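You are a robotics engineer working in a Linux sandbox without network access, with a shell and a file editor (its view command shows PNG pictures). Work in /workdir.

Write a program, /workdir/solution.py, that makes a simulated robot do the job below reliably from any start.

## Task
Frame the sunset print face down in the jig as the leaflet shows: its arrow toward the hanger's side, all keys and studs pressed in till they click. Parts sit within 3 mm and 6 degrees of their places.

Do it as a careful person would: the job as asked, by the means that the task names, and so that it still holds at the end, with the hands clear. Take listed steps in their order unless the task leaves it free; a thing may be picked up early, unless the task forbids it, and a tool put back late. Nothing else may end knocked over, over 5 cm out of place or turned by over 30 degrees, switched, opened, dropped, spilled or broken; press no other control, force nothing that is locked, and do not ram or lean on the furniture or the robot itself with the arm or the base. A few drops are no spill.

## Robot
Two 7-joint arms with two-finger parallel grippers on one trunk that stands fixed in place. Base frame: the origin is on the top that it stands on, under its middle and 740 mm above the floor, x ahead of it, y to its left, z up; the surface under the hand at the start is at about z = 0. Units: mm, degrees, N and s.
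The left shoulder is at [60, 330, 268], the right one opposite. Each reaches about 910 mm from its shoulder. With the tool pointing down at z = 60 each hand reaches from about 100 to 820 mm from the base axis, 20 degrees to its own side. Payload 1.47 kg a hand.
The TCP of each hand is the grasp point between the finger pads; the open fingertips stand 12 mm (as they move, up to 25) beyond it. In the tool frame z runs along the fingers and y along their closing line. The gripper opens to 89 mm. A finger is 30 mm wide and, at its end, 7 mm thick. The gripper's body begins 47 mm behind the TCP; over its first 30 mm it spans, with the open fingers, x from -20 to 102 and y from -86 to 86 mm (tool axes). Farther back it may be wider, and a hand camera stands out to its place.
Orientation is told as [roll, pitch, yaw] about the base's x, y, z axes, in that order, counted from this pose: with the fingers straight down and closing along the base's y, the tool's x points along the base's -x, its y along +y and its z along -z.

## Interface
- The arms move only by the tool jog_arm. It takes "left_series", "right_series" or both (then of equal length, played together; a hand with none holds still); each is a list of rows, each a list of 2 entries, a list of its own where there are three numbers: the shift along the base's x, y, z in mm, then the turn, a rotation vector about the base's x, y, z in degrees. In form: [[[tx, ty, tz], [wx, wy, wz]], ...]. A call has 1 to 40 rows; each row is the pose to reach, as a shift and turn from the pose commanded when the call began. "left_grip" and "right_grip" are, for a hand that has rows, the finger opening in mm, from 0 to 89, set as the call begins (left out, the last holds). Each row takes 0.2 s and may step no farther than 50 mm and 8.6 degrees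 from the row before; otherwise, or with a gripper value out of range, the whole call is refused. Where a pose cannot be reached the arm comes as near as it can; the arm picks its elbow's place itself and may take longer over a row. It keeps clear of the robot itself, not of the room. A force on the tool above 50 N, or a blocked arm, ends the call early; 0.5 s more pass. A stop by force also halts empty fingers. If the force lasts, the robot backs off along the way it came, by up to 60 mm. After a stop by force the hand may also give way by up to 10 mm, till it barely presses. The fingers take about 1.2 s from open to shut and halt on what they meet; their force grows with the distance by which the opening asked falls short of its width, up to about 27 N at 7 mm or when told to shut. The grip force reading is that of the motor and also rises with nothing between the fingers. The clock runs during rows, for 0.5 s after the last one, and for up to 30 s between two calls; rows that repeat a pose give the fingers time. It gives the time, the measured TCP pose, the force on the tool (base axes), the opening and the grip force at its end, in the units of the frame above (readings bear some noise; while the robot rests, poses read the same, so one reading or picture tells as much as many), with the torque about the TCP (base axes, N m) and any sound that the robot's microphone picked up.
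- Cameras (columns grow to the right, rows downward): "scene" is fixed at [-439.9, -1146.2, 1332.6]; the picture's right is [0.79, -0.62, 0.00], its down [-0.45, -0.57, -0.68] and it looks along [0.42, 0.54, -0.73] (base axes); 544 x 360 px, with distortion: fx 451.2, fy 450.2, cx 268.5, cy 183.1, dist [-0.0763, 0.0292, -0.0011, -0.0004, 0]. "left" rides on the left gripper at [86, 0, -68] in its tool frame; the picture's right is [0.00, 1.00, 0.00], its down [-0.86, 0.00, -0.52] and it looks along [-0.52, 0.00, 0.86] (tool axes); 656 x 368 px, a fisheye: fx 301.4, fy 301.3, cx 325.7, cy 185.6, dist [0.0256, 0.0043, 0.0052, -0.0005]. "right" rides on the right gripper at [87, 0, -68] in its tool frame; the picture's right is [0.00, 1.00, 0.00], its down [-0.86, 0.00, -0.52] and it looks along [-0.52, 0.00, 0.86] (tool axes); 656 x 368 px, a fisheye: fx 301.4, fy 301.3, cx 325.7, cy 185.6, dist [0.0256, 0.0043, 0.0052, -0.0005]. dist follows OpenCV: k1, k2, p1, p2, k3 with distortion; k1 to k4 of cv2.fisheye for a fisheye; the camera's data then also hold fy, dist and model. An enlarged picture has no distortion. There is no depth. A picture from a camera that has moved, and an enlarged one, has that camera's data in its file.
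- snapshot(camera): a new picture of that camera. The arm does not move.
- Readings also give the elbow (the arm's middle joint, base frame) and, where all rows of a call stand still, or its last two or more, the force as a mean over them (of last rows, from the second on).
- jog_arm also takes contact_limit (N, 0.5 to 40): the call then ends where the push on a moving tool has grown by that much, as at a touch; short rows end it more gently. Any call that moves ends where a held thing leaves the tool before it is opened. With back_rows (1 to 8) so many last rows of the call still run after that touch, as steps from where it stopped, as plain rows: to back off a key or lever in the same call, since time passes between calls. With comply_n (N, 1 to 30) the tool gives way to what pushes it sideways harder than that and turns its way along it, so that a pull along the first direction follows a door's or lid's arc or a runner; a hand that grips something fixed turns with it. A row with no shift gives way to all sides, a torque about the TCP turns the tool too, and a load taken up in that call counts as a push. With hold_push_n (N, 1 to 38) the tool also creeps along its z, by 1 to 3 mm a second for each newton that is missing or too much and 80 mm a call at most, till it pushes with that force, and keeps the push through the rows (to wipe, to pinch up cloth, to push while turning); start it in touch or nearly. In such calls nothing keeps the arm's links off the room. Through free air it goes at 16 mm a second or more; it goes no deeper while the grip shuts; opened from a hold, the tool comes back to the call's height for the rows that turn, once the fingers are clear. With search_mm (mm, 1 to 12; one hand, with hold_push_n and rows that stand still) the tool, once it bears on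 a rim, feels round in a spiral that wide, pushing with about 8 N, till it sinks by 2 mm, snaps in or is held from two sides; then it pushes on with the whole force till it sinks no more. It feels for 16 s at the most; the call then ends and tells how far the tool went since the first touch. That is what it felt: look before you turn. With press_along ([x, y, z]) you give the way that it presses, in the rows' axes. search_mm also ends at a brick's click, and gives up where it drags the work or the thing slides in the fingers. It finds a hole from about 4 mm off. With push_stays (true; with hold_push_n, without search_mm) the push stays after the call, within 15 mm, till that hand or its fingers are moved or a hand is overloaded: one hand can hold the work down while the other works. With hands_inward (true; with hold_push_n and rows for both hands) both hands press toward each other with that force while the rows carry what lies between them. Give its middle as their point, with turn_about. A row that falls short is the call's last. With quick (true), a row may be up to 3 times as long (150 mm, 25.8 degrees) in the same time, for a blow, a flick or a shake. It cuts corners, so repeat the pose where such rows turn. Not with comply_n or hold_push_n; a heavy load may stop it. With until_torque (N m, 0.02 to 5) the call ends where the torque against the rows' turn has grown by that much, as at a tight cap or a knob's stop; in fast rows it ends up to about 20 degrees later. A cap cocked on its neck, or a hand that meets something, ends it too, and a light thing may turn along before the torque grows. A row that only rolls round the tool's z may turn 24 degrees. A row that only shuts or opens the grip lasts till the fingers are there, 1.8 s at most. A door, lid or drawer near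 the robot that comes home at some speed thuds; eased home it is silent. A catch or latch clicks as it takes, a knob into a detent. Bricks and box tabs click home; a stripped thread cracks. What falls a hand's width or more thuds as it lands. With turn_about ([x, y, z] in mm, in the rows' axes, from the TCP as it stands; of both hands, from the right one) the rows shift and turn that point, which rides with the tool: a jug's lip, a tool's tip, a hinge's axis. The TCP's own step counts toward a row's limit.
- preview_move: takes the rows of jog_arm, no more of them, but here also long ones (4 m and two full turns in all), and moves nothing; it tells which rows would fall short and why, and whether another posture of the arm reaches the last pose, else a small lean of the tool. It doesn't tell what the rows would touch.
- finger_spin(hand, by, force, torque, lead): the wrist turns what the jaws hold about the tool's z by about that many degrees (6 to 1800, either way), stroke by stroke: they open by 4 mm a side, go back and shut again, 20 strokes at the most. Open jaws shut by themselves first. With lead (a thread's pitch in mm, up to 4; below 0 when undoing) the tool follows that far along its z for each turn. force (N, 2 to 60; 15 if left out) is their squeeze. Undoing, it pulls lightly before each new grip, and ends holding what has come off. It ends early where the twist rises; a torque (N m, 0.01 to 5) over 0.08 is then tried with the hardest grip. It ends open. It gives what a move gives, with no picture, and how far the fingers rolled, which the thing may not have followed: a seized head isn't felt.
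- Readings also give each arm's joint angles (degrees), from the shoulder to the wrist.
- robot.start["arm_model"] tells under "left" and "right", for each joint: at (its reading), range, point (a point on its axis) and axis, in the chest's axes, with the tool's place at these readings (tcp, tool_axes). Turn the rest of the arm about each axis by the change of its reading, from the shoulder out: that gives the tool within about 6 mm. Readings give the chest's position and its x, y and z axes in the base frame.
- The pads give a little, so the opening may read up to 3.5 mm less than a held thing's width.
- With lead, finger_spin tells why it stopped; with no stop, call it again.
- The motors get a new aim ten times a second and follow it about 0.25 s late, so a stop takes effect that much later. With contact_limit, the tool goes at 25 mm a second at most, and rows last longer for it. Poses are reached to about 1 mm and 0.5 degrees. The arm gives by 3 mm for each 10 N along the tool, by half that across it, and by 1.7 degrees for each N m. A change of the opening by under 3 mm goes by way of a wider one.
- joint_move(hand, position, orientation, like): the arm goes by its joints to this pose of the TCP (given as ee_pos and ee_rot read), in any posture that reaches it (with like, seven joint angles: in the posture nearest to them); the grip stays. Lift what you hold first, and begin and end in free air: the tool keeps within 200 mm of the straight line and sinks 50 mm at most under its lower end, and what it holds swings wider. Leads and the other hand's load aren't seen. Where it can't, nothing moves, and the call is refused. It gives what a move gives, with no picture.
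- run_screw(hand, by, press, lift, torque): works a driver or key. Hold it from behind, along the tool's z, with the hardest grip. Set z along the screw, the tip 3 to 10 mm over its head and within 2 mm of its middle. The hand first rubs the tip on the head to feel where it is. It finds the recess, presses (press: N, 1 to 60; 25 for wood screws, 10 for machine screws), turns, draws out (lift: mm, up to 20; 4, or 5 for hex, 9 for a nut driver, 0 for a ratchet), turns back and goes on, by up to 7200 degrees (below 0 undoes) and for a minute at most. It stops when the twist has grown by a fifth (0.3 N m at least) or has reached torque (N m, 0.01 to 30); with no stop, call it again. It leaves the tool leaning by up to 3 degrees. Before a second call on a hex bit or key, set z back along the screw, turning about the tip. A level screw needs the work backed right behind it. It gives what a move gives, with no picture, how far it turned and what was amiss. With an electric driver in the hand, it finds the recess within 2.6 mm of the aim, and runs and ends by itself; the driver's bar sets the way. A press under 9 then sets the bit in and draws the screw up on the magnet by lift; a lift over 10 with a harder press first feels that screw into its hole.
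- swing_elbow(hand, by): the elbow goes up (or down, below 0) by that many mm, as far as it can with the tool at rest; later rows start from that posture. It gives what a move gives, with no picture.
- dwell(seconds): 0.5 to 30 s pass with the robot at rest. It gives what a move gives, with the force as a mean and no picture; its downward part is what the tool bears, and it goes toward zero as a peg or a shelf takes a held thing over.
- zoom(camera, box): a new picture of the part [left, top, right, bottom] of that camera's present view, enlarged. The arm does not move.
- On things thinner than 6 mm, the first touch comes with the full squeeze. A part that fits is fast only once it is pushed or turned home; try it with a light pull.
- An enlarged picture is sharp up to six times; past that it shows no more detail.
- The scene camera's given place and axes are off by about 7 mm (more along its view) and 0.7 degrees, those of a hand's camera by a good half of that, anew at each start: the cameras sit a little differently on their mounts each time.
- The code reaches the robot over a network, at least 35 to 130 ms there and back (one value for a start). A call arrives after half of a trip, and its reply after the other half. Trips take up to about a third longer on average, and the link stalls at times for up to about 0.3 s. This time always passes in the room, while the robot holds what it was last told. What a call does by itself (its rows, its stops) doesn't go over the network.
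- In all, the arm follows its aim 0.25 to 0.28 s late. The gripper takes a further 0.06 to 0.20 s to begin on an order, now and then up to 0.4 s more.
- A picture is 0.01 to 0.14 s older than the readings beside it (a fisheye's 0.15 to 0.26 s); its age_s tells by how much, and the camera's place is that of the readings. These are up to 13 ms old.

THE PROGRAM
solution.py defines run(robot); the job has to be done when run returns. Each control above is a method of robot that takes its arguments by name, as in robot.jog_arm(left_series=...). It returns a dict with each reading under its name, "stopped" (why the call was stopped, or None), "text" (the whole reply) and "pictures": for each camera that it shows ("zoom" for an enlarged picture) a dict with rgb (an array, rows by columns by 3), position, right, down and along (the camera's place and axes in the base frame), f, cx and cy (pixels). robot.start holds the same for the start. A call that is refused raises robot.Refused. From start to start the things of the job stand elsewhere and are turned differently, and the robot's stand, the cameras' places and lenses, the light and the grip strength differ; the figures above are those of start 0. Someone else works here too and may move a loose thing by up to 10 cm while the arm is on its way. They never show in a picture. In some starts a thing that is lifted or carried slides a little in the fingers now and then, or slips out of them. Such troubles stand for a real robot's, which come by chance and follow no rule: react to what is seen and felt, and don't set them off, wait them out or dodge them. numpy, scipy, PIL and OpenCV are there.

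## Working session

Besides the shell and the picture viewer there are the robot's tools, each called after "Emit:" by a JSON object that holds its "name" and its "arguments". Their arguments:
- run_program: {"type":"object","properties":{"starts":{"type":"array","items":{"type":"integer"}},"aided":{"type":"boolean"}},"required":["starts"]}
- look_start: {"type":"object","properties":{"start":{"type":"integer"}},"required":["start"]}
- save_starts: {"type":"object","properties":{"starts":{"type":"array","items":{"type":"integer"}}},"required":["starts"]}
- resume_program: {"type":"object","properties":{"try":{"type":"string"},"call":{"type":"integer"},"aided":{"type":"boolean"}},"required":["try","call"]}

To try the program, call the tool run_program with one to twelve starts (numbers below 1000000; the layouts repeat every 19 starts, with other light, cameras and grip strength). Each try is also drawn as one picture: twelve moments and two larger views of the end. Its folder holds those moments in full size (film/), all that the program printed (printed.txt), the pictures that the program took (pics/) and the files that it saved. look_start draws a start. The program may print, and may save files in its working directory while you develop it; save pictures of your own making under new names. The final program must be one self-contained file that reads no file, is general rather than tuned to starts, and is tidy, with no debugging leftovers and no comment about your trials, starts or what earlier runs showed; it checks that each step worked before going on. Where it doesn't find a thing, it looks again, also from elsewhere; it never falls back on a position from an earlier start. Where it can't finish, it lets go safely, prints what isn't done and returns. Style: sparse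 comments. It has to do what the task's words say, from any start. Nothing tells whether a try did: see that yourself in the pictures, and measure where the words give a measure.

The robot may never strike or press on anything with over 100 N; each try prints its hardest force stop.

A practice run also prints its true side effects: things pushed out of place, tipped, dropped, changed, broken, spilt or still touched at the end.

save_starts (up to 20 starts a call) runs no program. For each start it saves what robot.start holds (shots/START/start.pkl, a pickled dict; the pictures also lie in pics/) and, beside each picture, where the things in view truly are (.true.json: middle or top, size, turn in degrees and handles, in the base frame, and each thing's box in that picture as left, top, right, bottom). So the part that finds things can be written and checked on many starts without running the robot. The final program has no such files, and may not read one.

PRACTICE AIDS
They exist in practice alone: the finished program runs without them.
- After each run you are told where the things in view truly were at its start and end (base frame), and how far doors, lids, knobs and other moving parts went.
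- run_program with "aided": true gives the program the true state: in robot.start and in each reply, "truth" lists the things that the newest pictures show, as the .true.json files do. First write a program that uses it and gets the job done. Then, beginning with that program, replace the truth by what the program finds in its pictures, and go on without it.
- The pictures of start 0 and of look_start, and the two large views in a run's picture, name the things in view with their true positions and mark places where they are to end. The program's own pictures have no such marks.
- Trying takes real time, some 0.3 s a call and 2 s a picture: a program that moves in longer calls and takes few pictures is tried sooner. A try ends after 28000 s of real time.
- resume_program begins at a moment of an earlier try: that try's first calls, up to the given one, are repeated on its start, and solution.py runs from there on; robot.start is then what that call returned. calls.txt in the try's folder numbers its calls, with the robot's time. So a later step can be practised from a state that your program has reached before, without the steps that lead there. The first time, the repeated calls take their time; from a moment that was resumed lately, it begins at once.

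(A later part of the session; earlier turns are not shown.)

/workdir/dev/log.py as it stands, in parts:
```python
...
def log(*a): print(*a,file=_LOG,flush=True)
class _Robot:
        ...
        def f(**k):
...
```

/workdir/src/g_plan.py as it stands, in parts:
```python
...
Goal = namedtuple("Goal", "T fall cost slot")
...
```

Emit:
{"name": "run_program", "arguments": {"starts": [153,154,155,156,157,158,159,160,161,162]}}

```text
start 153: the program ran to its end; ended at 1549 s after 444 calls; force stops 0; side effects: none; picture: runs/023_start153/film.png
truly, at the start (base frame, mm): framing jig middle [412.0, 15.0, 19.0], turned -90.0 degrees; long mitred rail middle [119.0, -70.0, 9.0], turned 106.0 degrees; short mitred rail middle [437.0, -171.0, 18.0], turned 170.0 degrees; long mitred rail middle [207.0, 15.0, 18.0], turned -90.0 degrees; short mitred rail middle [502.0, -264.0, 18.0], turned 62.0 degrees; narrow pane middle [303.0, 265.0, 18.0], turned -90.0 degrees; window mount middle [479.0, 265.0, 18.0], turned -90.0 degrees; sunset print middle [215.0, 265.0, 19.0], turned -90.0 degrees; frame backing middle [391.0, 265.0, 20.0], turned -90.0 degrees; butterfly key middle [336.0, -194.0, 16.0], turned 31.0 degrees; butterfly key middle [175.0, -273.0, 16.0], turned 24.0 degrees; butterfly key middle [277.0, -98.0, 16.0], turned -91.0 degrees; butterfly key middle [428.0, -243.0, 16.0], turned 58.0 degrees; press stud middle [180.0, -327.0, 19.0], turned 32.0 degrees; press stud middle [253.0, -23.0, 19.0], turned -7.0 degrees; press stud middle [293.0, 12.0, 19.0], turned 62.0 degrees
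truly, at the end (base frame, mm): framing jig middle [412.0, 15.0, 19.0], turned -90.0 degrees; long mitred rail middle [452.0, 15.0, 30.0], turned 90.0 degrees; short mitred rail middle [438.0, -178.0, 18.0], turned 178.0 degrees; long mitred rail middle [225.0, 178.0, 18.0], turned -1.0 degrees; short mitred rail middle [502.0, -264.0, 18.0], turned 62.0 degrees; narrow pane middle [309.0, 284.0, 18.0], turned -104.0 degrees; window mount middle [479.0, 265.0, 18.0], turned -90.0 degrees; sunset print middle [215.0, 278.0, 19.0], turned -90.0 degrees; frame backing middle [391.0, 265.0, 20.0], turned -90.0 degrees; butterfly key middle [336.0, -194.0, 16.0], turned 31.0 degrees; butterfly key middle [175.0, -273.0, 16.0], turned 24.0 degrees; butterfly key middle [277.0, -98.0, 16.0], turned -91.0 degrees; butterfly key middle [428.0, -243.0, 16.0], turned 58.0 degrees; press stud middle [180.0, -327.0, 19.0], turned 32.0 degrees; press stud middle [253.0, -23.0, 19.0], turned -7.0 degrees; press stud middle [293.0, 12.0, 19.0], turned 62.0 degrees
Looking again: let go.
Looking again: the long rail is not where it was.
Looking again: the long rail is not where it was.
Looking again: the long rail is not where it was.
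Looking again: the long rail is not where it was.
Looking again: the long rail is not where it was.
Looking again: the long rail is not where it was.
Looking again: the long rail is not where it was.
Not done: long rail, short rail, short rail, key, key, key, key, pane, mount, print, backing, stud, stud, stud, stud. Stopped at the first of these, as it would not go into its place.

start 154: the program ran to its end; ended at 2218 s after 872 calls; force stops 0; side effects: none; picture: runs/023_start154/film.png
truly, at the start (base frame, mm): framing jig middle [372.0, 70.0, 19.0], turned -4.0 degrees; long mitred rail middle [85.0, 149.0, 9.0], turned 99.0 degrees; short mitred rail middle [438.0, -140.0, 18.0], turned 130.0 degrees; long mitred rail middle [207.0, 15.0, 18.0], turned -90.0 degrees; short mitred rail middle [490.0, -254.0, 18.0], turned 173.0 degrees; narrow pane middle [303.0, 265.0, 18.0], turned -90.0 degrees; window mount middle [479.0, 265.0, 18.0], turned -90.0 degrees; sunset print middle [215.0, 265.0, 19.0], turned -90.0 degrees; frame backing middle [391.0, 265.0, 20.0], turned -90.0 degrees; butterfly key middle [253.0, -63.0, 16.0], turned 5.0 degrees; butterfly key middle [181.0, -122.0, 16.0], turned -4.0 degrees; butterfly key middle [109.0, -258.0, 7.0], turned 6.0 degrees; butterfly key middle [459.0, -309.0, 16.0], turned 172.0 degrees; press stud middle [240.0, -401.0, 10.0], turned -174.0 degrees; press stud middle [183.0, -356.0, 10.0], turned -149.0 degrees; press stud middle [139.0, -147.0, 10.0], turned -130.0 degrees
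truly, at the end (base frame, mm): framing jig middle [372.0, 70.0, 19.0], turned -4.0 degrees; long mitred rail middle [369.0, 31.0, 30.0], turned -4.0 degrees; short mitred rail middle [461.0, 65.0, 30.0], turned 86.0 degrees; long mitred rail middle [374.0, 110.0, 30.0], turned 176.0 degrees; short mitred rail middle [282.0, 76.0, 30.0], turned -94.0 degrees; narrow pane middle [372.0, 70.0, 27.0], turned -4.0 degrees; window mount middle [480.0, 267.0, 18.0], turned -90.0 degrees; sunset print middle [215.0, 265.0, 19.0], turned -90.0 degrees; frame backing middle [391.0, 265.0, 20.0], turned -90.0 degrees; butterfly key middle [285.0, 115.0, 35.0], turned -3.0 degrees; butterfly key middle [458.0, 25.0, 35.0], turned -4.0 degrees; butterfly key middle [463.0, 103.0, 35.0], turned 87.0 degrees; butterfly key middle [280.0, 37.0, 35.0], turned -94.0 degrees; press stud middle [240.0, -401.0, 10.0], turned -174.0 degrees; press stud middle [183.0, -356.0, 10.0], turned -149.0 degrees; press stud middle [139.0, -147.0, 10.0], turned -130.0 degrees
Looking again: let go.
Looking again: let go.
Looking again: the fingers did not close on the short rail.
Looking again: the fingers did not close on the short rail.
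Looking again: the short rail is not where it was.
Looking again: the short rail is not where it was.
Looking again: the fingers did not close on the short rail.
Looking again: the short rail is not where it was.
Looking again: the fingers did not close on the short rail.
Looking again: the short rail is not where it was.
Looking again: the short rail is not where it was.
Looking again: the short rail is not where it was.
Looking again: the short rail is not where it was.
Looking again: the short rail is not where it was.
Looking again: the short rail is not where it was.
Looking again: the short rail is not where it was.
Not done: mount, print, backing, stud, stud, stud, stud. Stopped at the first of these, as dev cap.

start 155: the program ran to its end; ended at 1492 s after 759 calls; force stops 0; side effects: none; picture: runs/023_start155/film.png
truly, at the start (base frame, mm): framing jig middle [412.0, 115.0, 19.0], turned -90.0 degrees; long mitred rail middle [272.0, 115.0, 18.0], turned -90.0 degrees; short mitred rail middle [442.0, -75.0, 18.0], turned 0.0 degrees; long mitred rail middle [207.0, 115.0, 18.0], turned -90.0 degrees; short mitred rail middle [436.0, -154.0, 18.0], turned 161.0 degrees; narrow pane middle [303.0, 365.0, 18.0], turned -90.0 degrees; window mount middle [479.0, 365.0, 18.0], turned -90.0 degrees; sunset print middle [215.0, 365.0, 19.0], turned -90.0 degrees; frame backing middle [391.0, 365.0, 20.0], turned -90.0 degrees; butterfly key middle [117.0, 13.0, 7.0], turned -63.0 degrees; butterfly key middle [125.0, -86.0, 7.0], turned -168.0 degrees; butterfly key middle [248.0, -274.0, 7.0], turned 5.0 degrees; butterfly key middle [101.0, -142.0, 7.0], turned 69.0 degrees; press stud middle [296.0, -278.0, 10.0], turned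 41.0 degrees; press stud middle [158.0, 167.0, 10.0], turned -60.0 degrees; press stud middle [174.0, -232.0, 19.0], turned 51.0 degrees
truly, at the end (base frame, mm): framing jig middle [412.0, 115.0, 19.0], turned -90.0 degrees; long mitred rail middle [452.0, 115.0, 30.0], turned 90.0 degrees; short mitred rail middle [412.0, 25.0, 30.0], turned 0.0 degrees; long mitred rail middle [372.0, 115.0, 30.0], turned -90.0 degrees; short mitred rail middle [412.0, 205.0, 30.0], turned 180.0 degrees; narrow pane middle [412.0, 116.0, 27.0], turned 90.0 degrees; window mount middle [412.0, 114.0, 30.0], turned 90.0 degrees; sunset print middle [411.0, 114.0, 33.0], turned -90.0 degrees; frame backing middle [413.0, 115.0, 37.0], turned -90.0 degrees; butterfly key middle [373.0, 204.0, 35.0], turned 0.0 degrees; butterfly key middle [451.0, 204.0, 35.0], turned -89.0 degrees; butterfly key middle [451.0, 26.0, 35.0], turned 1.0 degrees; butterfly key middle [373.0, 26.0, 35.0], turned 91.0 degrees; press stud middle [377.0, 70.0, 39.0], turned 43.0 degrees; press stud middle [377.0, 160.0, 39.0], turned 28.0 degrees; press stud middle [447.0, 160.0, 39.0], turned 140.0 degrees
Looking again: let go.
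Looking again: let go.
Looking again: the short rail is not where it was.
Looking again: the short rail is not where it was.
The print is framed.

start 156: the program ran to its end; ended at 2226 s after 930 calls; force stops 0; side effects: none; picture: runs/023_start156/film.png
truly, at the start (base frame, mm): framing jig middle [412.0, 15.0, 19.0], turned -90.0 degrees; long mitred rail middle [284.0, 32.0, 18.0], turned -96.0 degrees; short mitred rail middle [443.0, -173.0, 18.0], turned -15.0 degrees; long mitred rail middle [207.0, 15.0, 18.0], turned -90.0 degrees; short mitred rail middle [413.0, -287.0, 18.0], turned 10.0 degrees; narrow pane middle [303.0, 265.0, 18.0], turned -90.0 degrees; window mount middle [479.0, 265.0, 18.0], turned -90.0 degrees; sunset print middle [215.0, 265.0, 19.0], turned -90.0 degrees; frame backing middle [391.0, 265.0, 20.0], turned -90.0 degrees; butterfly key middle [161.0, -126.0, 7.0], turned 94.0 degrees; butterfly key middle [308.0, -390.0, 7.0], turned -71.0 degrees; butterfly key middle [98.0, -135.0, 7.0], turned -153.0 degrees; butterfly key middle [346.0, -198.0, 16.0], turned -176.0 degrees; press stud middle [275.0, -206.0, 19.0], turned 127.0 degrees; press stud middle [157.0, -22.0, 10.0], turned 148.0 degrees; press stud middle [323.0, -299.0, 19.0], turned -70.0 degrees
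truly, at the end (base frame, mm): framing jig middle [412.0, 15.0, 19.0], turned -90.0 degrees; long mitred rail middle [452.0, 16.0, 30.0], turned 90.0 degrees; short mitred rail middle [412.0, 105.0, 30.0], turned -180.0 degrees; long mitred rail middle [372.0, 16.0, 30.0], turned -90.0 degrees; short mitred rail middle [412.0, -74.0, 30.0], turned 0.0 degrees; narrow pane middle [412.0, 16.0, 27.0], turned -90.0 degrees; window mount middle [411.0, 15.0, 30.0], turned -90.0 degrees; sunset print middle [412.0, 15.0, 33.0], turned -90.0 degrees; frame backing middle [413.0, 15.0, 37.0], turned -90.0 degrees; butterfly key middle [451.0, 105.0, 35.0], turned 90.0 degrees; butterfly key middle [451.0, -74.0, 35.0], turned 180.0 degrees; butterfly key middle [373.0, -73.0, 35.0], turned 90.0 degrees; butterfly key middle [373.0, 105.0, 35.0], turned 180.0 degrees; press stud middle [275.0, -206.0, 19.0], turned 127.0 degrees; press stud middle [157.0, -22.0, 10.0], turned 148.0 degrees; press stud middle [323.0, -299.0, 19.0], turned -70.0 degrees
Looking again: let go.
Looking again: the long rail is not where it was.
Looking again: the long rail is not where it was.
Looking again: let go.
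Looking again: the short rail is not where it was.
Looking again: the short rail is not where it was.
Looking again: the short rail is not where it was.
Looking again: the short rail is not where it was.
Looking again: the short rail is not where it was.
Looking again: the short rail is not where it was.
Looking again: the short rail is not where it was.
Looking again: the short rail is not where it was.
Looking again: the short rail is not where it was.
Looking again: the short rail is not where it was.
Not done: stud, stud, stud, stud. Stopped at the first of these, as dev cap.

start 157: the program ran to its end; ended at 1792 s after 850 calls; force stops 0; side effects: none; picture: runs/023_start157/film.png
truly, at the start (base frame, mm): framing jig middle [412.0, 215.0, 19.0], turned -90.0 degrees; long mitred rail middle [272.0, 215.0, 18.0], turned -90.0 degrees; short mitred rail middle [442.0, 25.0, 18.0], turned 0.0 degrees; long mitred rail middle [275.0, -176.0, 15.0], turned 73.0 degrees; short mitred rail middle [442.0, -45.0, 18.0], turned 0.0 degrees; narrow pane middle [303.0, 465.0, 18.0], turned -90.0 degrees; window mount middle [479.0, 465.0, 18.0], turned -90.0 degrees; sunset print middle [215.0, 465.0, 19.0], turned -90.0 degrees; frame backing middle [391.0, 465.0, 20.0], turned -90.0 degrees; butterfly key middle [537.0, -84.0, 7.0], turned 53.0 degrees; butterfly key middle [109.0, -168.0, 7.0], turned -32.0 degrees; butterfly key middle [435.0, -112.0, 16.0], turned 85.0 degrees; butterfly key middle [373.0, -105.0, 16.0], turned 175.0 degrees; press stud middle [187.0, 64.0, 19.0], turned -144.0 degrees; press stud middle [132.0, 88.0, 10.0], turned 52.0 degrees; press stud middle [118.0, -3.0, 10.0], turned -131.0 degrees
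truly, at the end (base frame, mm): framing jig middle [412.0, 215.0, 19.0], turned -90.0 degrees; long mitred rail middle [372.0, 216.0, 30.0], turned -90.0 degrees; short mitred rail middle [412.0, 305.0, 30.0], turned -180.0 degrees; long mitred rail middle [452.0, 215.0, 30.0], turned 90.0 degrees; short mitred rail middle [412.0, 126.0, 30.0], turned 0.0 degrees; narrow pane middle [412.0, 216.0, 27.0], turned 90.0 degrees; window mount middle [413.0, 215.0, 30.0], turned 90.0 degrees; sunset print middle [413.0, 215.0, 33.0], turned -90.0 degrees; frame backing middle [412.0, 215.0, 37.0], turned -90.0 degrees; butterfly key middle [373.0, 127.0, 35.0], turned 90.0 degrees; butterfly key middle [451.0, 304.0, 35.0], turned 89.0 degrees; butterfly key middle [451.0, 126.0, 35.0], turned 179.0 degrees; butterfly key middle [373.0, 304.0, 35.0], turned -180.0 degrees; press stud middle [447.0, 260.0, 39.0], turned -53.0 degrees; press stud middle [447.0, 170.0, 39.0], turned 136.0 degrees; press stud middle [377.0, 171.0, 39.0], turned -45.0 degrees
Looking again: let go.
Looking again: the long rail is not where it was.
Looking again: let go.
Looking again: a part slipped out of the fingers.
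Looking again: the short rail is not where it was.
The print is framed.

start 158: the program ran to its end; ended at 2248 s after 687 calls; force stops 0; side effects: none; picture: runs/023_start158/film.png
truly, at the start (base frame, mm): framing jig middle [412.0, 115.0, 19.0], turned -90.0 degrees; long mitred rail middle [163.0, -223.0, 15.0], turned 92.0 degrees; short mitred rail middle [442.0, -74.0, 18.0], turned 0.0 degrees; long mitred rail middle [178.0, 146.0, 18.0], turned -90.0 degrees; short mitred rail middle [453.0, -190.0, 18.0], turned 92.0 degrees; narrow pane middle [303.0, 365.0, 18.0], turned -90.0 degrees; window mount middle [479.0, 365.0, 18.0], turned -90.0 degrees; sunset print middle [215.0, 365.0, 19.0], turned -90.0 degrees; frame backing middle [391.0, 365.0, 20.0], turned -90.0 degrees; butterfly key middle [297.0, 61.0, 16.0], turned -44.0 degrees; butterfly key middle [304.0, 232.0, 16.0], turned -164.0 degrees; butterfly key middle [295.0, -32.0, 16.0], turned 133.0 degrees; butterfly key middle [122.0, 15.0, 7.0], turned 104.0 degrees; press stud middle [273.0, -163.0, 19.0], turned -74.0 degrees; press stud middle [232.0, -293.0, 10.0], turned 131.0 degrees; press stud middle [404.0, -116.0, 19.0], turned -102.0 degrees
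truly, at the end (base frame, mm): framing jig middle [412.0, 115.0, 19.0], turned -90.0 degrees; long mitred rail middle [452.0, 116.0, 30.0], turned 90.0 degrees; short mitred rail middle [325.0, 111.0, 26.0], turned -83.0 degrees; long mitred rail middle [372.0, 115.0, 30.0], turned -90.0 degrees; short mitred rail middle [412.0, 25.0, 30.0], turned 0.0 degrees; narrow pane middle [303.0, 365.0, 18.0], turned -90.0 degrees; window mount middle [479.0, 365.0, 18.0], turned -90.0 degrees; sunset print middle [215.0, 365.0, 19.0], turned -90.0 degrees; frame backing middle [391.0, 365.0, 20.0], turned -90.0 degrees; butterfly key middle [294.0, 61.0, 16.0], turned -36.0 degrees; butterfly key middle [304.0, 232.0, 16.0], turned -164.0 degrees; butterfly key middle [284.0, -31.0, 16.0], turned 159.0 degrees; butterfly key middle [122.0, 15.0, 7.0], turned 104.0 degrees; press stud middle [273.0, -163.0, 19.0], turned -74.0 degrees; press stud middle [232.0, -293.0, 10.0], turned 131.0 degrees; press stud middle [404.0, -116.0, 19.0], turned -102.0 degrees
Looking again: the long rail is not where it was.
Looking again: let go.
Looking again: let go.
Looking again: the short rail is not where it was.
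Looking again: the short rail is not where it was.
Looking again: the short rail is not where it was.
Looking again: the short rail is not where it was.
Looking again: the short rail is not where it was.
Looking again: the short rail is not where it was.
Looking again: the short rail is not where it was.
Looking again: the short rail is not where it was.
Looking again: the short rail is not where it was.
Looking again: the short rail is not where it was.
Looking again: the short rail is not where it was.
Looking again: the short rail is not where it was.
Looking again: the short rail is not where it was.
Looking again: the short rail is not where it was.
Looking again: the short rail is not where it was.
Looking again: the short rail is not where it was.
Looking again: the short rail is not where it was.
Looking again: the short rail is not where it was.
Looking again: the short rail is not where it was.
Looking again: the short rail is not where it was.
Looking again: the short rail is not where it was.
Looking again: the short rail is not where it was.
Looking again: the short rail is not where it was.
Looking again: the short rail is not where it was.
Looking again: the short rail is not where it was.
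Not done: short rail, key, key, key, key, pane, mount, print, backing, stud, stud, stud, stud. Stopped at the first of these, as dev cap.

start 159: the program ran to its end; ended at 1627 s after 792 calls; force stops 0; side effects: none; picture: runs/023_start159/film.png
truly, at the start (base frame, mm): framing jig middle [412.0, 115.0, 19.0], turned -90.0 degrees; long mitred rail middle [272.0, 115.0, 18.0], turned -90.0 degrees; short mitred rail middle [368.0, -275.0, 9.0], turned 8.0 degrees; long mitred rail middle [207.0, 115.0, 18.0], turned -90.0 degrees; short mitred rail middle [195.0, -270.0, 9.0], turned -9.0 degrees; narrow pane middle [303.0, 365.0, 18.0], turned -90.0 degrees; window mount middle [479.0, 365.0, 18.0], turned -90.0 degrees; sunset print middle [215.0, 365.0, 19.0], turned -90.0 degrees; frame backing middle [391.0, 365.0, 20.0], turned -90.0 degrees; butterfly key middle [189.0, -46.0, 16.0], turned 173.0 degrees; butterfly key middle [491.0, -135.0, 16.0], turned 18.0 degrees; butterfly key middle [158.0, -210.0, 7.0], turned -134.0 degrees; butterfly key middle [486.0, -83.0, 16.0], turned 9.0 degrees; press stud middle [402.0, -101.0, 19.0], turned -69.0 degrees; press stud middle [196.0, -107.0, 19.0], turned 57.0 degrees; press stud middle [420.0, -52.0, 19.0], turned 129.0 degrees
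truly, at the end (base frame, mm): framing jig middle [412.0, 115.0, 19.0], turned -90.0 degrees; long mitred rail middle [452.0, 114.0, 30.0], turned 90.0 degrees; short mitred rail middle [412.0, 204.0, 30.0], turned -180.0 degrees; long mitred rail middle [372.0, 115.0, 30.0], turned -90.0 degrees; short mitred rail middle [412.0, 25.0, 30.0], turned 0.0 degrees; narrow pane middle [412.0, 114.0, 27.0], turned 90.0 degrees; window mount middle [412.0, 114.0, 30.0], turned 90.0 degrees; sunset print middle [412.0, 115.0, 33.0], turned -90.0 degrees; frame backing middle [412.0, 115.0, 37.0], turned -90.0 degrees; butterfly key middle [451.0, 26.0, 35.0], turned 180.0 degrees; butterfly key middle [373.0, 26.0, 35.0], turned 90.0 degrees; butterfly key middle [451.0, 203.0, 35.0], turned 90.0 degrees; butterfly key middle [373.0, 204.0, 35.0], turned 1.0 degrees; press stud middle [377.0, 70.0, 39.0], turned -73.0 degrees; press stud middle [447.0, 69.0, 39.0], turned 62.0 degrees; press stud middle [447.0, 159.0, 39.0], turned 134.0 degrees
Looking again: let go.
Looking again: let go.
Looking again: the short rail is not where it was.
Looking again: the short rail is not where it was.
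Looking again: the short rail is not where it was.
The print is framed.

start 160: the program ran to its end; ended at 2224 s after 985 calls; force stops 0; side effects: none; picture: runs/023_start160/film.png
truly, at the start (base frame, mm): framing jig middle [412.0, 115.0, 19.0], turned -90.0 degrees; long mitred rail middle [272.0, 115.0, 18.0], turned -90.0 degrees; short mitred rail middle [442.0, -74.0, 18.0], turned 0.0 degrees; long mitred rail middle [154.0, 20.0, 14.0], turned -87.0 degrees; short mitred rail middle [478.0, -210.0, 18.0], turned 118.0 degrees; narrow pane middle [303.0, 365.0, 18.0], turned -90.0 degrees; window mount middle [479.0, 365.0, 18.0], turned -90.0 degrees; sunset print middle [215.0, 365.0, 19.0], turned -90.0 degrees; frame backing middle [391.0, 365.0, 20.0], turned -90.0 degrees; butterfly key middle [221.0, -321.0, 7.0], turned 19.0 degrees; butterfly key middle [110.0, 16.0, 7.0], turned -108.0 degrees; butterfly key middle [353.0, -159.0, 16.0], turned -1.0 degrees; butterfly key middle [169.0, -242.0, 11.0], turned 18.0 degrees; press stud middle [127.0, -145.0, 10.0], turned 26.0 degrees; press stud middle [262.0, -108.0, 19.0], turned -63.0 degrees; press stud middle [346.0, -264.0, 10.0], turned 130.0 degrees
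truly, at the end (base frame, mm): framing jig middle [412.0, 115.0, 19.0], turned -90.0 degrees; long mitred rail middle [451.0, 115.0, 30.0], turned 90.0 degrees; short mitred rail middle [412.0, 205.0, 30.0], turned -180.0 degrees; long mitred rail middle [372.0, 115.0, 30.0], turned -90.0 degrees; short mitred rail middle [412.0, 25.0, 30.0], turned 0.0 degrees; narrow pane middle [411.0, 115.0, 27.0], turned 90.0 degrees; window mount middle [412.0, 115.0, 30.0], turned 90.0 degrees; sunset print middle [411.0, 115.0, 33.0], turned -90.0 degrees; frame backing middle [411.0, 115.0, 37.0], turned -90.0 degrees; butterfly key middle [451.0, 26.0, 35.0], turned 0.0 degrees; butterfly key middle [373.0, 26.0, 35.0], turned -90.0 degrees; butterfly key middle [373.0, 204.0, 35.0], turned -1.0 degrees; butterfly key middle [451.0, 204.0, 35.0], turned 89.0 degrees; press stud middle [127.0, -145.0, 10.0], turned 26.0 degrees; press stud middle [262.0, -108.0, 19.0], turned -63.0 degrees; press stud middle [377.0, 160.0, 40.0], turned 131.0 degrees
Looking again: let go.
Looking again: the long rail is not where it was.
Looking again: the long rail is not as it was.
Looking again: a part slipped out of the fingers.
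Looking again: the long rail is not where it was.
Looking again: the long rail is not where it was.
Looking again: let go.
Looking again: the short rail is not where it was.
Looking again: the short rail is not where it was.
Looking again: the short rail is not where it was.
Looking again: the short rail is not where it was.
Looking again: the pane does not go in.
Not done: stud, stud, stud, stud. Stopped at the first of these, as dev cap.

start 161: the program ran to its end; ended at 2282 s after 636 calls; force stops 0; side effects: none; picture: runs/023_start161/film.png
truly, at the start (base frame, mm): framing jig middle [362.0, 65.0, 19.0], turned -90.0 degrees; long mitred rail middle [222.0, 65.0, 18.0], turned -90.0 degrees; short mitred rail middle [392.0, -124.0, 18.0], turned 0.0 degrees; long mitred rail middle [157.0, 65.0, 18.0], turned -90.0 degrees; short mitred rail middle [458.0, -271.0, 18.0], turned -87.0 degrees; narrow pane middle [253.0, 315.0, 18.0], turned -90.0 degrees; window mount middle [429.0, 315.0, 18.0], turned -90.0 degrees; sunset print middle [165.0, 315.0, 19.0], turned -90.0 degrees; frame backing middle [341.0, 315.0, 20.0], turned -90.0 degrees; butterfly key middle [127.0, -79.0, 16.0], turned -18.0 degrees; butterfly key middle [392.0, -247.0, 16.0], turned -39.0 degrees; butterfly key middle [131.0, -125.0, 16.0], turned 160.0 degrees; butterfly key middle [257.0, -299.0, 7.0], turned -52.0 degrees; press stud middle [111.0, 113.0, 10.0], turned -169.0 degrees; press stud middle [77.0, -221.0, 10.0], turned -156.0 degrees; press stud middle [338.0, -242.0, 19.0], turned 34.0 degrees
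truly, at the end (base frame, mm): framing jig middle [362.0, 65.0, 19.0], turned -90.0 degrees; long mitred rail middle [402.0, 66.0, 30.0], turned 90.0 degrees; short mitred rail middle [362.0, -25.0, 30.0], turned 0.0 degrees; long mitred rail middle [322.0, 65.0, 30.0], turned -90.0 degrees; short mitred rail middle [267.0, -157.0, 18.0], turned -1.0 degrees; narrow pane middle [253.0, 315.0, 18.0], turned -90.0 degrees; window mount middle [429.0, 315.0, 18.0], turned -90.0 degrees; sunset print middle [165.0, 315.0, 19.0], turned -90.0 degrees; frame backing middle [341.0, 315.0, 20.0], turned -90.0 degrees; butterfly key middle [127.0, -79.0, 16.0], turned -18.0 degrees; butterfly key middle [392.0, -247.0, 16.0], turned -39.0 degrees; butterfly key middle [131.0, -125.0, 16.0], turned 160.0 degrees; butterfly key middle [257.0, -299.0, 7.0], turned -52.0 degrees; press stud middle [111.0, 113.0, 10.0], turned -169.0 degrees; press stud middle [77.0, -221.0, 10.0], turned -156.0 degrees; press stud middle [338.0, -242.0, 19.0], turned 34.0 degrees
Looking again: let go.
Looking again: the long rail is not where it was.
Looking again: the long rail is not where it was.
Looking again: the long rail is not where it was.
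Looking again: the short rail is not as it was.
Looking again: a part slipped out of the fingers.
Looking again: the short rail is not where it was.
Looking again: let go.
Looking again: the short rail is not where it was.
Looking again: the short rail is not where it was.
Looking again: the short rail is not where it was.
Looking again: the short rail is not where it was.
Looking again: the short rail is not where it was.
Looking again: the short rail is not where it was.
Looking again: the short rail is not where it was.
Looking again: the short rail is not where it was.
Looking again: the fingers did not close on the short rail.
Looking again: the fingers did not close on the short rail.
Looking again: the fingers did not close on the short rail.
Looking again: the short rail is not where it was.
Looking again: the short rail is not where it was.
Looking again: the short rail is not where it was.
Looking again: the short rail is not where it was.
Not done: short rail, key, key, key, key, pane, mount, print, backing, stud, stud, stud, stud. Stopped at the first of these, as dev cap.

start 162: the program ran to its end; ended at 2215 s after 1128 calls; force stops 0; side effects: none; picture: runs/023_start162/film.png
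truly, at the start (base frame, mm): framing jig middle [412.0, 65.0, 19.0], turned -90.0 degrees; long mitred rail middle [269.0, 66.0, 18.0], turned -98.0 degrees; short mitred rail middle [442.0, -124.0, 18.0], turned 0.0 degrees; long mitred rail middle [207.0, 65.0, 18.0], turned -90.0 degrees; short mitred rail middle [422.0, -197.0, 18.0], turned -33.0 degrees; narrow pane middle [303.0, 315.0, 18.0], turned -90.0 degrees; window mount middle [479.0, 315.0, 18.0], turned -90.0 degrees; sunset print middle [215.0, 315.0, 19.0], turned -90.0 degrees; frame backing middle [391.0, 315.0, 20.0], turned -90.0 degrees; butterfly key middle [125.0, -59.0, 7.0], turned -164.0 degrees; butterfly key middle [383.0, -301.0, 7.0], turned -34.0 degrees; butterfly key middle [195.0, -101.0, 16.0], turned -78.0 degrees; butterfly key middle [582.0, -179.0, 7.0], turned -103.0 degrees; press stud middle [208.0, -299.0, 10.0], turned 156.0 degrees; press stud middle [164.0, 33.0, 10.0], turned -155.0 degrees; press stud middle [250.0, -333.0, 10.0], turned 66.0 degrees
truly, at the end (base frame, mm): framing jig middle [412.0, 65.0, 19.0], turned -90.0 degrees; long mitred rail middle [452.0, 66.0, 30.0], turned 90.0 degrees; short mitred rail middle [412.0, 155.0, 30.0], turned -180.0 degrees; long mitred rail middle [372.0, 66.0, 30.0], turned -90.0 degrees; short mitred rail middle [412.0, -24.0, 30.0], turned 0.0 degrees; narrow pane middle [412.0, 65.0, 27.0], turned -91.0 degrees; window mount middle [413.0, 65.0, 30.0], turned -90.0 degrees; sunset print middle [412.0, 65.0, 33.0], turned -90.0 degrees; frame backing middle [413.0, 66.0, 37.0], turned -90.0 degrees; butterfly key middle [373.0, -23.0, 35.0], turned -90.0 degrees; butterfly key middle [451.0, -24.0, 35.0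], turned 0.0 degrees; butterfly key middle [373.0, 155.0, 35.0], turned 0.0 degrees; butterfly key middle [451.0, 155.0, 35.0], turned -90.0 degrees; press stud middle [377.0, 21.0, 39.0], turned 161.0 degrees; press stud middle [377.0, 111.0, 39.0], turned -159.0 degrees; press stud middle [250.0, -333.0, 10.0], turned 66.0 degrees
Looking again: the long rail is not as it was.
Looking again: let go.
Looking again: let go.
Looking again: the print is not seated.
Looking again: the print is not seated.
Looking again: the print is not seated.
Not done: stud. Stopped at the first of these, as dev cap.
```

```bash
cd /workdir; cat > /tmp/h.sh <<'E'
#!/bin/bash
# run, nth DROP, lines
n=$(grep -n DROP runs/$1/log.txt | sed -n "$2p" | cut -d: -f1)
tail -n +$n runs/$1/log.txt | awk '/^   #[0-9]+ t/{c=$1" "$2} /^PICK/{print $0, c; next} {print}' | grep '^DROP\|^PICK\|^=choose\|^=best_push\|^!!\|^INSERT\|^PUT\|^SURVEY' | sed 's/ tip.*//; s/Goal(//; s/Trouble the//; s/ s1 f[0-9]*>//; s/=choose_plan ->//; s/fingers did not//; s/=best_push/push/; s/inspect .*/insp/; s/ rail//; s/^INSERT.*/INSERT/' | cut -c1-75 | awk '/^PICK|^DROP/{printf "\n"}{printf "%s | ", $0}' | head -${3:-20}; echo
E
chmod +x /tmp/h.sh; /tmp/h.sh 023_start153 1 14; /tmp/h.sh 023_start158 2 10; /tmp/h.sh 023_start161 2 14
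```

```text
DROP long [ 384. -115.   57.   -6.    0.   -0.] 135 | !! step Slip let go | 
PICK <long [121.3 -68.9 9. 106.1 -0. 0. ] #65 t160 |  | push [ 157. -179.    9.   23.    0.    0.] 30 True | !! insp | 
PICK <long [ 85.9 38.5 -3.5 -79.2 7. 53.8] #96 t310 |  | 
PICK <long [ 77.7 34.7 9. 105.8 0. 0. ] #99 t344 |  | push [109. -76.   8.  16.   0.   0.] 18 False | push [122. -72.   2.  23.   0.   0.] 8 False | push [109. -76.   3.  16.   0.   0.] 8 False | push [132. -68.   1.  23.   0.   0.] 8 True | !! insp | 
PICK <long [ 67.7 58.4 9. 105.7 0. 0. ] #124 t449 |  Plan(c7.9 right w26 m8.0 | INSERT | SURVEY | !! insp | 
PICK <long [ 381.5 -138.3 28.9 175.6 0.2 36.4] #188 t676 | push [ 383. -117.   32.  177.    0.   30.] 17 True | !! insp | 
PICK <long [ 381.4 -147.3 15.8 -1.9 -0. 163.9] #217 t820 |  Plan(c13.8 right w31 m5.0 | PUT_DOWN [260. 111. 18. 45. 0. 180.] mat) | 
PICK <long [ 268.7 102.4 17.4 43.2 -0.2 -179.1] #242 t878 | push [284.  87.  15.  44.   0.  30.] 17 True | 
PICK <long [ 265.7 104.9 17.8 43.2 -0.3 -179.1] #256 t916 | push [295. 103.  15.  44.   0.  30.] 17 True | 
PICK <long [ 245.1 124.2 18.1 29.3 -0. -180. ] #271 t955 | push [255. 106.  15.  29.   0.  30.] 17 True | 
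PICK <long [ 241.8 130.3 17.7 29.2 0. -179.5] #285 t995 | push [270. 122.  15.  29.   0.  30.] 17 True | 
PICK <long [ 227.9 153.9 17.3 11.9 0.1 -179.1] #302 t1042 | push [232. 133.  15.  12.   0.  30.] 17 True | 
PICK <long [ 227.1 156.9 17.5 11.9 -0. -179.2] #316 t1078 | push [251. 140.  15.  12.   0.  30.] 17 True | 


DROP short [331. 113.  60. -85.  -0.   0.] 657 | !! step Slip let go | 
PICK <short [ 455.1 -190.1 18.3 92.3 0. -0. ] #255 t682 |  | push [ 466. -255.   10.    9.    0.    0.] 8 True | !! insp | !! insp | 
PICK <short [ 454.5 -190.4 18.3 93. 0. -0. ] #290 t820 |  Plan(c0.3 right w26 m8.0 | INSERT | !! insp | !! insp | SURVEY | 
PICK <short [312. 109.3 22.2 -83.9 0.5 90.4] #371 t1081 | push [300. 108.  28. -84.   0.  30.] 17 True | !! insp | !! insp | !! insp | !! insp | !! insp | 
PICK <short [324.2 110.5 24.6 -84.2 0.4 44.8] #450 t1334 |  | push [353. 113.  39.  96.   0.   0.] 18 True | !! insp | !! insp | 
PICK <short [312. 109.4 22.2 -84.1 0.4 90.2] #493 t1525 | push [302.  88.  28. -84.   0.  30.] 17 True | !! insp | !! insp | !! insp | !! insp | !! insp | !! insp | !! insp | !! insp | !! insp | !! insp | !! insp | !! insp | !! insp | !! insp | 

DROP short [377. -67.  57.  -3.   0.  -0.] 879 | !! step Slip let go | 
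PICK <short [377.5 -97.7 21.3 -0.4 0.4 163.5] #323 t927 | push [ 377. -117.   23.   -1.    0.   30.] 17 False | push [ 397. -117.   23.   -1.    0.   30.] 17 False | push [ 357. -117.   23.   -1.    0.   30.] 17 False |  Plan(c15.2 right w31 m8.0 | PUT_DOWN [ 268. -160. 18. 0. 0. 180.] mat) | 
PICK <short [ 391.7 -126.3 18.1 0. -0. -0. ] #349 t974 |  Plan(c0.1 right w26 m8.0 | INSERT | !! insp | !! insp | !! insp | !! insp | !! insp | !! insp | !! insp | !! insp | SURVEY | 
PICK <short [ 267.1 -160.2 18.1 -179.8 0. 0. ] #509 t1742 |  Plan(c0.2 left w26 m8.0 | !! pick   close on the short | 
PICK <short [ 267.4 -158. 18.1 179.8 0. 0. ] #534 t1805 |  Plan(c2.9 left w26 m8.0 | !! pick   close on the short | 
PICK <short [ 267.3 -156.5 18.1 179.6 0. 0. ] #558 t1897 |  Plan(c2.1 right w26 m8.0 | !! pick   close on the short | !! insp | !! insp | !! insp | !! insp | 
```

```bash
cd /workdir; cat > /tmp/r.sh <<'E'
#!/bin/bash
n=$(grep -n DROP runs/$1/log.txt | sed -n "$2p" | cut -d: -f1)
tail -n +$n runs/$1/log.txt | grep '^DROP\|^PICK\|^=review\|^INSPECT\|^SURVEY' | sed 's/ rail//g; s/=review //; s/INSPECT.*/I/; s/\(PICK.\{24\}\).*/\1/' | cut -c1-110 | awk '/^PICK|^DROP|^I$|^SURVEY/{printf "\n"}{printf "%s | ", $0}' | head -${3:-20}; echo
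E
chmod +x /tmp/r.sh; /tmp/r.sh 023_start153 1 7; /tmp/r.sh 023_start158 2 16;  /tmp/r.sh 023_start161 2 14
```

```text
DROP long [ 384. -115.   57.   -6.    0.   -0.] 135 | [v18 v19] -> [<long [152.7 -65. 29.2 -67.2 -6. 42.3] s0 f0> <key [ 167.6 -282.7 6.4 70.1 0. 0. ] s1 f0>] | 
PICK <long [121.3 -68.9 9. 1 | 
I | [v20 v21] -> [<key [ 178.4 -284.2 6.4 69.3 0. -0. ] s0 f0>] | [v22 v23] -> [<key [ 174.7 -273.5 15.4 69.6 0. 0. ] s1 f0>] | 
I | [v24 v25] -> [<long [ 77.7 34.7 9. 105.8 0. 0. ] s1 f0> <long [ 85.9 38.5 -3.5 -79.2 7. 53.8] s0 f0>] | 
PICK <long [ 85.9 38.5 -3.5  | 
PICK <long [ 77.7 34.7 9. 10 | 


DROP short [331. 113.  60. -85.  -0.   0.] 657 | [v48 v49] -> [<short [ 441. -171. 36.2 -84.1 -0. 0. ] s0 f0> <key [294.5 60.6 15.4 9.5 -0. -0. ] s1 f0> <stud  | 
PICK <short [ 455.1 -190.1 1 | 
I | [v50 v51] -> [<short [ 454.5 -190.4 18.3 93. 0. -0. ] s1 f0>] | [v52 v53] -> [<short [385.9 89.6 49.9 -88.9 -2. 137.5] s0 f0>] | 
I | [v54 v55] -> [] | [v56 v57] -> [<short [312. 109.5 22. -83.8 0.3 89.6] s0 f0>] | 
PICK <short [ 454.5 -190.4 1 | 
I | [v62 v63] -> [] | [v64 v65] -> [<short [305.3 105.5 18. 97.9 0. -0. ] s0 f0>] | 
I | [v66 v67] -> [] | [v68 v69] -> [] | 
SURVEY | [v70 v71 v72 v73 v74 v75 v76 v77] -> [<backing [390.6 364.7 20.8 -89.9 -0. 0. ] s1 f0> <print [214.5 364.5 19. | 
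I | [v78 v79] -> [<short [312. 109.3 22.2 -83.9 0.5 90.4] s0 f0>] | 
PICK <short [312. 109.3 22.2 | 
I | [v80 v81] -> [<short [440.7 80.8 48. -89.9 -0. 0. ] s1 f0>] | [v82 v83] -> [<short [324.3 110.9 20.7 -84.1 0.9 29.9] s0 f0> <stud [ 503.5 -185.1 23. -0.1 0. 0. ] s1 f0>] | 
I | [v84 v85] -> [<short [437.1 83.9 36.6 98.3 -11.2 53.9] s0 f0>] | [v86 v87] -> [] | 
I | [v88 v89] -> [<short [327.9 112.3 24.5 -81.5 -2.9 29.2] s0 f0>] | [v90 v91] -> [] | 
I | [v92 v93] -> [<short [ 443.3 96.6 39.2 95.4 -7.4 -168.1] s0 f0>] | [v94 v95] -> [] | 
I | [v96 v97] -> [<short [325.6 112.5 26.5 -80.8 -3.1 45.2] s0 f0>] | [v98 v99] -> [] | 


DROP short [377. -67.  57.  -3.   0.  -0.] 879 | [v67 v68] -> [<short [378.6 -98.6 26. 179.6 -0. 25.2] s0 f0> <key [111.8 -78. 6.4 26.7 0. 0. ] s1 f0> <stud [  | 
I | [v69 v70] -> [<short [377.5 -97.7 21.3 -0.4 0.4 163.5] s0 f0>] | 
PICK <short [377.5 -97.7 21. | 
I | [v73 v74] -> [<short [ 391.7 -126.3 18.1 0. -0. -0. ] s0 f0>] | 
PICK <short [ 391.7 -126.3 1 | 
I | [v79 v80] -> [] | [v81 v82] -> [<short [ 266.3 -161. 18.1 -179.8 0. 0. ] s0 f0> <key [117.5 -73.6 6.4 28. 0. 0. ] s1 f0> <stud [ | 
I | [v83 v84] -> [] | [v85 v86] -> [<short [ 267.8 -160. 21.1 0. 0.1 178.6] s0 f0>] | 
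I | [v87 v88] -> [] | [v89 v90] -> [<short [ 267.7 -160.2 20.9 0.1 -0.1 178.5] s0 f0>] | 
I | [v91 v92] -> [] | [v93 v94] -> [<short [ 268. -160.1 21. 0. -0.1 178.4] s0 f0>] | 
I | [v95 v96] -> [] | [v97 v98] -> [<short [ 267.5 -160.1 20. 0. 0.4 178.6] s0 f0>] | 
I | [v99 v100] -> [] | [v101 v102] -> [<short [ 267.8 -160.2 21.1 0. 0.1 178.5] s0 f0>] | 
I | [v103 v104] -> [] | [v105 v106] -> [<short [ 267.6 -160.1 20.3 0.1 0.1 178.5] s0 f0>] | 
I | [v107 v108] -> [] | [v109 v110] -> [] | 
```

```bash
cd /workdir; for s in 154 155 156 157 159 160 162; do echo "== $s"; /tmp/h.sh 023_start$s 1 40 | sed 's/ #[0-9]* t/ t/; s/  */ /g; s/!! insp |/!/g; s/ m[0-9.]* |/|/; s/PICK <//; s/| !! step Slip let go |//' | sed '/^key/,$d' | grep -v '^$' | cut -c1-170; done
```

```text
== 154
DROP long [330. -10. 56. -1. 0. 0.] 139  
long [ 87.9 148.4 9. 98.7 0. 0. ] t164 | Plan(c2.7 right w26| INSERT | 
long [328.8 -31.7 21.3 -1.8 0.1 91.2] t244 | Plan(c9.2 right w18| PUT_DOWN [ 321. -115. 22. 90. 0. 90.] mat) | 
long [ 320.7 -115.5 22.1 89.7 -0.2 90.7] t314 | push [ 333. -116. 28. 90. -0. 30.] 17 True | 
long [ 298.7 -115.4 17.9 89.8 0. -0. ] t360 | Plan(c1.0 right w26| INSERT | 
short [ 439.6 -138.5 18. 130.5 0. -0. ] t419 | Plan(c0.3 right w26| 
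DROP short [398. -14. 60. 171. -0. 0.] 448  
short [ 489.8 -252. 18.1 172.5 0. 0. ] t470 | Plan(c0.1 right w26| INSERT | 
short [389.7 -58.9 18. -9.6 -0. 0. ] t550 | Plan(c0.4 right w26| !! pick close on the short | 
short [389.1 -61.3 17.8 170.3 -0.1 179.6] t635 | push [393. -41. 15. 170. 0. 30.] 17 True | 
short [388.4 -65.3 17.5 -9.8 -0.3 1.4] t681 | Plan(c1.0 left w26| !! pick close on the short | ! ! 
short [387.8 -68. 18. -9.6 -0. 0. ] t834 | Plan(c1.7 left w26| !! pick close on the short | ! 
short [387.4 -70. 18. -10.2 -0. 0. ] t957 | Plan(c3.7 left w26| !! pick close on the short | ! SURVEY | ! 
short [387.2 -72.7 18. -10.1 -0. 0. ] t1228 | push [451. -84. 9. 80. 0. 0.] 8 True | 
short [372.1 -76.1 17.4 160.1 -0.3 178.6] t1270 | push [379. -56. 15. 161. 0. 30.] 17 True | ! ! ! SURVEY | ! ! 
short [ 360.7 -106. 21.2 160.7 0.5 89.9] t1694 | push [365. -94. 27. 161. 0. 30.] 17 True | 
short [ 353.7 -128.1 18. 161. 0. -0. ] t1767 | Plan(c0.2 left w26| INSERT | 
== 155
DROP long [327. 140. 57. -91. -0. 0.] 142  
long [205. 115. 18. -89.9 -0. 0. ] t164 | Plan(c0.1 right w26| INSERT | 
long [310.6 138.6 21.6 -91.8 0.2 90.3] t249 | Plan(c9.1 right w18| PUT_DOWN [259. 125. 22. -90. 0. 90.] mat) | 
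long [258.6 124.3 21.6 -90.4 0.3 90.1] t318 | push [246. 124. 28. -90. 0. 30.] 17 True | 
long [281. 124.6 17.9 -90.6 -0. -0. ] t378 | Plan(c2.5 left w26| INSERT | 
short [442.1 -77.1 18.1 0.2 -0. -0. ] t450 | Plan(c0.2 left w26| 
DROP short [329. 144. 60. -91. -0. 0.] 468  
short [ 436.8 -151.5 18.1 161.1 0. 0. ] t492 | Plan(c1.4 left w26| INSERT | 
short [315.5 142.9 19.8 -91.6 -0.1 90. ] t557 | Plan(c11.2 left w18| PUT_DOWN [ 327. -155. 22. -90. 0. 90.] mat) | ! ! 
short [ 327.3 -157.5 21.7 -90.3 0.1 90.3] t719 | push [ 315. -157. 28. -90. 0. 30.] 17 True | 
short [ 349.4 -157. 18.1 -90.2 -0. 0. ] t777 | Plan(c0.4 left w26| INSERT | 
== 156
DROP long [331. -14. 57. -90. -0. -0.] 138  
long [205.1 14.5 17.9 -89.9 -0. 0. ] t159 | Plan(c0.1 right w26| INSERT | ! ! 
long [316.2 -16.6 22.1 -90.1 -0. 90.3] t336 | Plan(c10.5 right w18| PUT_DOWN [262. -64. 22. -90. 0. 90.] mat) | 
long [261.1 -63.5 21.9 -89.9 0. 89.6] t403 | push [249. -64. 28. -90. 0. 30.] 17 False | push [249. -84. 28. -90. 0. 30.] 17 True | 
long [283.5 -63.4 17.9 -90. -0. 0. ] t475 | Plan(c1.3 left w26| INSERT | 
short [ 441.6 -175.1 18. -15. -0. -0. ] t557 | Plan(c1.6 right w26| 
DROP short [330. -23. 59. -95. -0. 0.] 581  
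short [ 413.3 -289.8 18. 10.3 -0. -0. ] t606 | Plan(c0.1 right w26| INSERT | 
short [290.7 -20.2 17.6 -96.4 0.7 179.4] t685 | push [269. -17. 15. -98. 0. 30.] 17 True | 
short [292.2 -20.5 17.5 -97.7 0.7 179.5] t718 | push [268. -37. 15. -99. 0. 30.] 17 True | ! 
short [321. -23. 21.8 -96.3 -0.6 90.1] t802 | Plan(c10.1 right w18| PUT_DOWN [259. 112. 22. -90. 0. 90.] mat) | ! ! ! 
short [258.2 111.2 21.3 -90. -0.3 90.5] t1069 | push [246. 111. 27. -90. -0. 30.] 17 True | ! ! ! SURVEY | SURVEY | ! ! ! SURVEY | 
short [202.5 102.9 20.6 -97.6 0.2 90.1] t1602 | push [191. 105. 27. -98. 0. 30.] 17 True | 
short [224.3 100.3 17.9 -97.4 0. 0. ] t1652 | Plan(c0.3 right w26| INSERT | 
== 157
DROP long [328. 239. 50. -87. 0. -0.] 142  
long [305.7 238.6 21.9 -86.8 -0.3 89.3] t186 | Plan(c9.8 left w18| PUT_DOWN [261. 138. 22. 135. -0. 90.] mat) | 
long [263. 136.2 21.5 135. -0.2 90.2] t246 | push [272. 145. 28. 135. 0. 30.] 17 True | 
long [ 277.3 -176.1 15. 73.3 -3.3 1.1] t292 | Plan(c0.6 left w26| INSERT | ! 
long [256.9 77.9 22.4 134.2 0.2 90.7] t405 | push [266. 86. 29. 134. 0. 30.] 17 True | 
long [249.5 70.8 22.1 133.9 0.1 42.8] t449 | | push [228. 50. 21. -46. 0. 0.] 8 True | 
long [257.4 78.6 22.2 133.6 0.1 90.4] t509 | push [252. 101. 28. 134. 0. 30.] 17 True | 
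long [257.5 78.6 22.1 133.6 0.1 90.5] t548 | push [280. 73. 28. 134. 0. 30.] 17 True | 
long [250.2 70.6 22. 130.6 0.1 40.3] t590 | | push [224. 53. 21. -56. 0. 0.] 8 True | 
long [256.2 74.6 22.9 129.4 0. 28.4] t648 | Plan(c4.1 left w26| INSERT | 
short [442.3 23.3 18.1 0.1 -0. -0. ] t705 | Plan(c0.1 left w26| 
DROP short [416. 84. 57. -4. 0. 0.] 723  
short [442.4 -46.6 18.1 0.1 -0. -0. ] t744 | Plan(c0.1 left w26| !! step Slip a part slipped out of the fingers | 
short [439.1 -22.9 18.1 -0.2 -0. -0. ] t786 | Plan(c0.1 left w26| INSERT | 
short [417.5 49.3 17.7 -2.4 -0.1 179.8] t868 | push [417. 28. 15. -2. 0. 30.] 17 True | 
short [417.4 53.8 17.8 -1.4 -0.7 179.8] t914 | Plan(c9.2 right w31| PUT_DOWN [327. -31. 18. 0. 0. 180.] mat) | 
short [327.2 -30.3 17.6 0.2 0.1 179.3] t961 | push [327. -51. 15. -0. 0. 30.] 17 True | ! 
short [326.7 1.2 21.5 -0.1 0.3 90.4] t1058 | push [327. -11. 28. 0. 0. 30.] 17 True | 
short [326.8 23.1 18. 0. -0. -0. ] t1115 | Plan(c2.8 left w26| INSERT | 
== 159
DROP long [331. 95. 57. -92. 0. 0.] 134  
long [205.4 115.2 17.9 -89.9 -0. 0. ] t156 | Plan(c0.1 right w26| INSERT | 
long [314.8 95. 22.1 -91.5 0.3 89.8] t240 | Plan(c9.9 right w18| PUT_DOWN [ 327. -155. 22. -90. 0. 90.] mat) | 
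long [ 326.9 -165.1 22. -90.2 0.7 89.1] t293 | push [ 314. -165. 29. -90. 0. 30.] 17 True | 
long [ 349.2 -152.2 18.1 -89.9 -0. 0. ] t349 | Plan(c1.1 left w26| INSERT | 
short [ 368.2 -277.7 9. 8. -0. -0. ] t404 | Plan(c1.6 right w26| 
DROP short [330. 139. 60. -93. 0. 0.] 426  
short [ 194.8 -272.4 9. -9.5 -0. -0. ] t452 | Plan(c6.1 right w26| INSERT | 
short [318.6 137.8 21.8 -95.4 0.4 90.1] t542 | Plan(c10.1 right w18| PUT_DOWN [ 327. -155. 22. -90. 0. 90.] mat) | ! ! ! 
short [ 327.1 -155.2 22.3 -90.1 0.4 89.5] t787 | push [ 315. -155. 28. -90. 0. 30.] 17 True | 
short [ 327.7 -154.5 21.8 -89.8 -0.6 90.3] t848 | push [ 315. -174. 28. -90. 0. 30.] 17 True | 
short [ 349.6 -154.9 18.1 -89.8 -0. 0. ] t906 | Plan(c2.4 left w26| INSERT | 
== 160
DROP long [430. -18. 57. -0. -0. 0.] 130  ! 
long [153.8 12.7 31.3 -87.2 0.4 19.9] t274 | Plan(c10.7 right w26| !! pick long is not as it was | 
long [151.5 19.9 12.5 -87.1 0.3 17.9] t357 | Plan(c8.8 right w26| !! step Slip a part slipped out of the fingers | ! ! 
long [160. 26.9 12.8 -89.9 0.2 22.5] t590 | Plan(c8.2 right w26| INSERT | SURVEY | 
long [430.3 -31.3 21.3 -0.4 -0. 91.2] t729 | Plan(c10.0 left w18| PUT_DOWN [259. 125. 22. -90. 0. 90.] mat) | 
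long [259.1 124.2 21.1 -89.8 -0. 90.3] t801 | push [247. 124. 27. -90. -0. 30.] 17 True | 
long [281.1 123.8 17.9 -89.9 -0. 0. ] t865 | Plan(c2.4 left w26| INSERT | 
short [442.4 -76.2 18. 0.2 -0. -0. ] t928 | Plan(c0.2 left w26| 
DROP short [327. 80. 60. -90. 0. -0.] 946  
short [ 480.5 -208.1 18.1 117.6 0. -0. ] t969 | Plan(c2.1 right w26| INSERT | 
short [285. 79.4 17.8 -89.9 0.4 179.5] t1058 | push [264. 80. 15. -91. 0. 30.] 17 True | 
short [286.5 79.9 17.8 -90.6 0.6 179.4] t1090 | push [264. 61. 15. -92. 0. 30.] 17 True | ! ! ! SURVEY | ! 
short [317.2 79.3 22. -88.6 -0.1 90.6] t1398 | Plan(c9.6 left w18| PUT_DOWN [259. 125. 22. -90. 0. 90.] mat) | 
short [258.9 125. 21.4 -90. -0.2 90.6] t1460 | push [247. 125. 28. -90. 0. 30.] 17 True | 
short [280.9 124.8 18. -90.2 -0. 0. ] t1536 | Plan(c2.1 right w26| INSERT | 
== 162
DROP long [331. 104. 57. -90. 0. 0.] 165  
long [316.6 104.2 21.6 -91.4 0.3 89.8] t226 | Plan(c11.4 right w18| PUT_DOWN [ 313. -218. 22. -90. 0. 90.] mat) | 
long [205.1 64.9 17.9 -90. 0. 0. ] t296 | Plan(c0.1 right w26| INSERT | 
long [ 312.9 -217.4 21.2 -90.2 -0.1 89.6] t359 | push [ 301. -217. 27. -90. -0. 30.] 17 True | 
long [ 334.9 -217.5 18. -90.2 -0. 0. ] t416 | Plan(c2.4 left w26| INSERT | 
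short [ 442. -126.5 18. 0.2 -0. -0. ] t470 | Plan(c1.0 left w26| 
DROP short [331. 48. 60. -91. 0. -0.] 488  
short [ 420.3 -198.1 18. -33.1 -0. 0. ] t511 | Plan(c1.7 right w26| INSERT | 
short [295.1 47.4 17.5 -91.6 0.8 179.7] t588 | push [273. 49. 15. -93. 0. 30.] 17 True | 
short [325.1 45.2 21.9 -92.6 0.4 90.7] t625 | Plan(c10.4 right w18| PUT_DOWN [ 327. -204. 22. -135. 0. 90.] mat) | 
short [ 327.4 -204.2 21.2 -135.1 0.3 90.3] t682 | push [ 319. -196. 27. -135. 0. 30.] 17 True | 
short [ 343.9 -220.4 18. -134.7 0. 0. ] t740 | Plan(c1.2 right w26| INSERT | 
```

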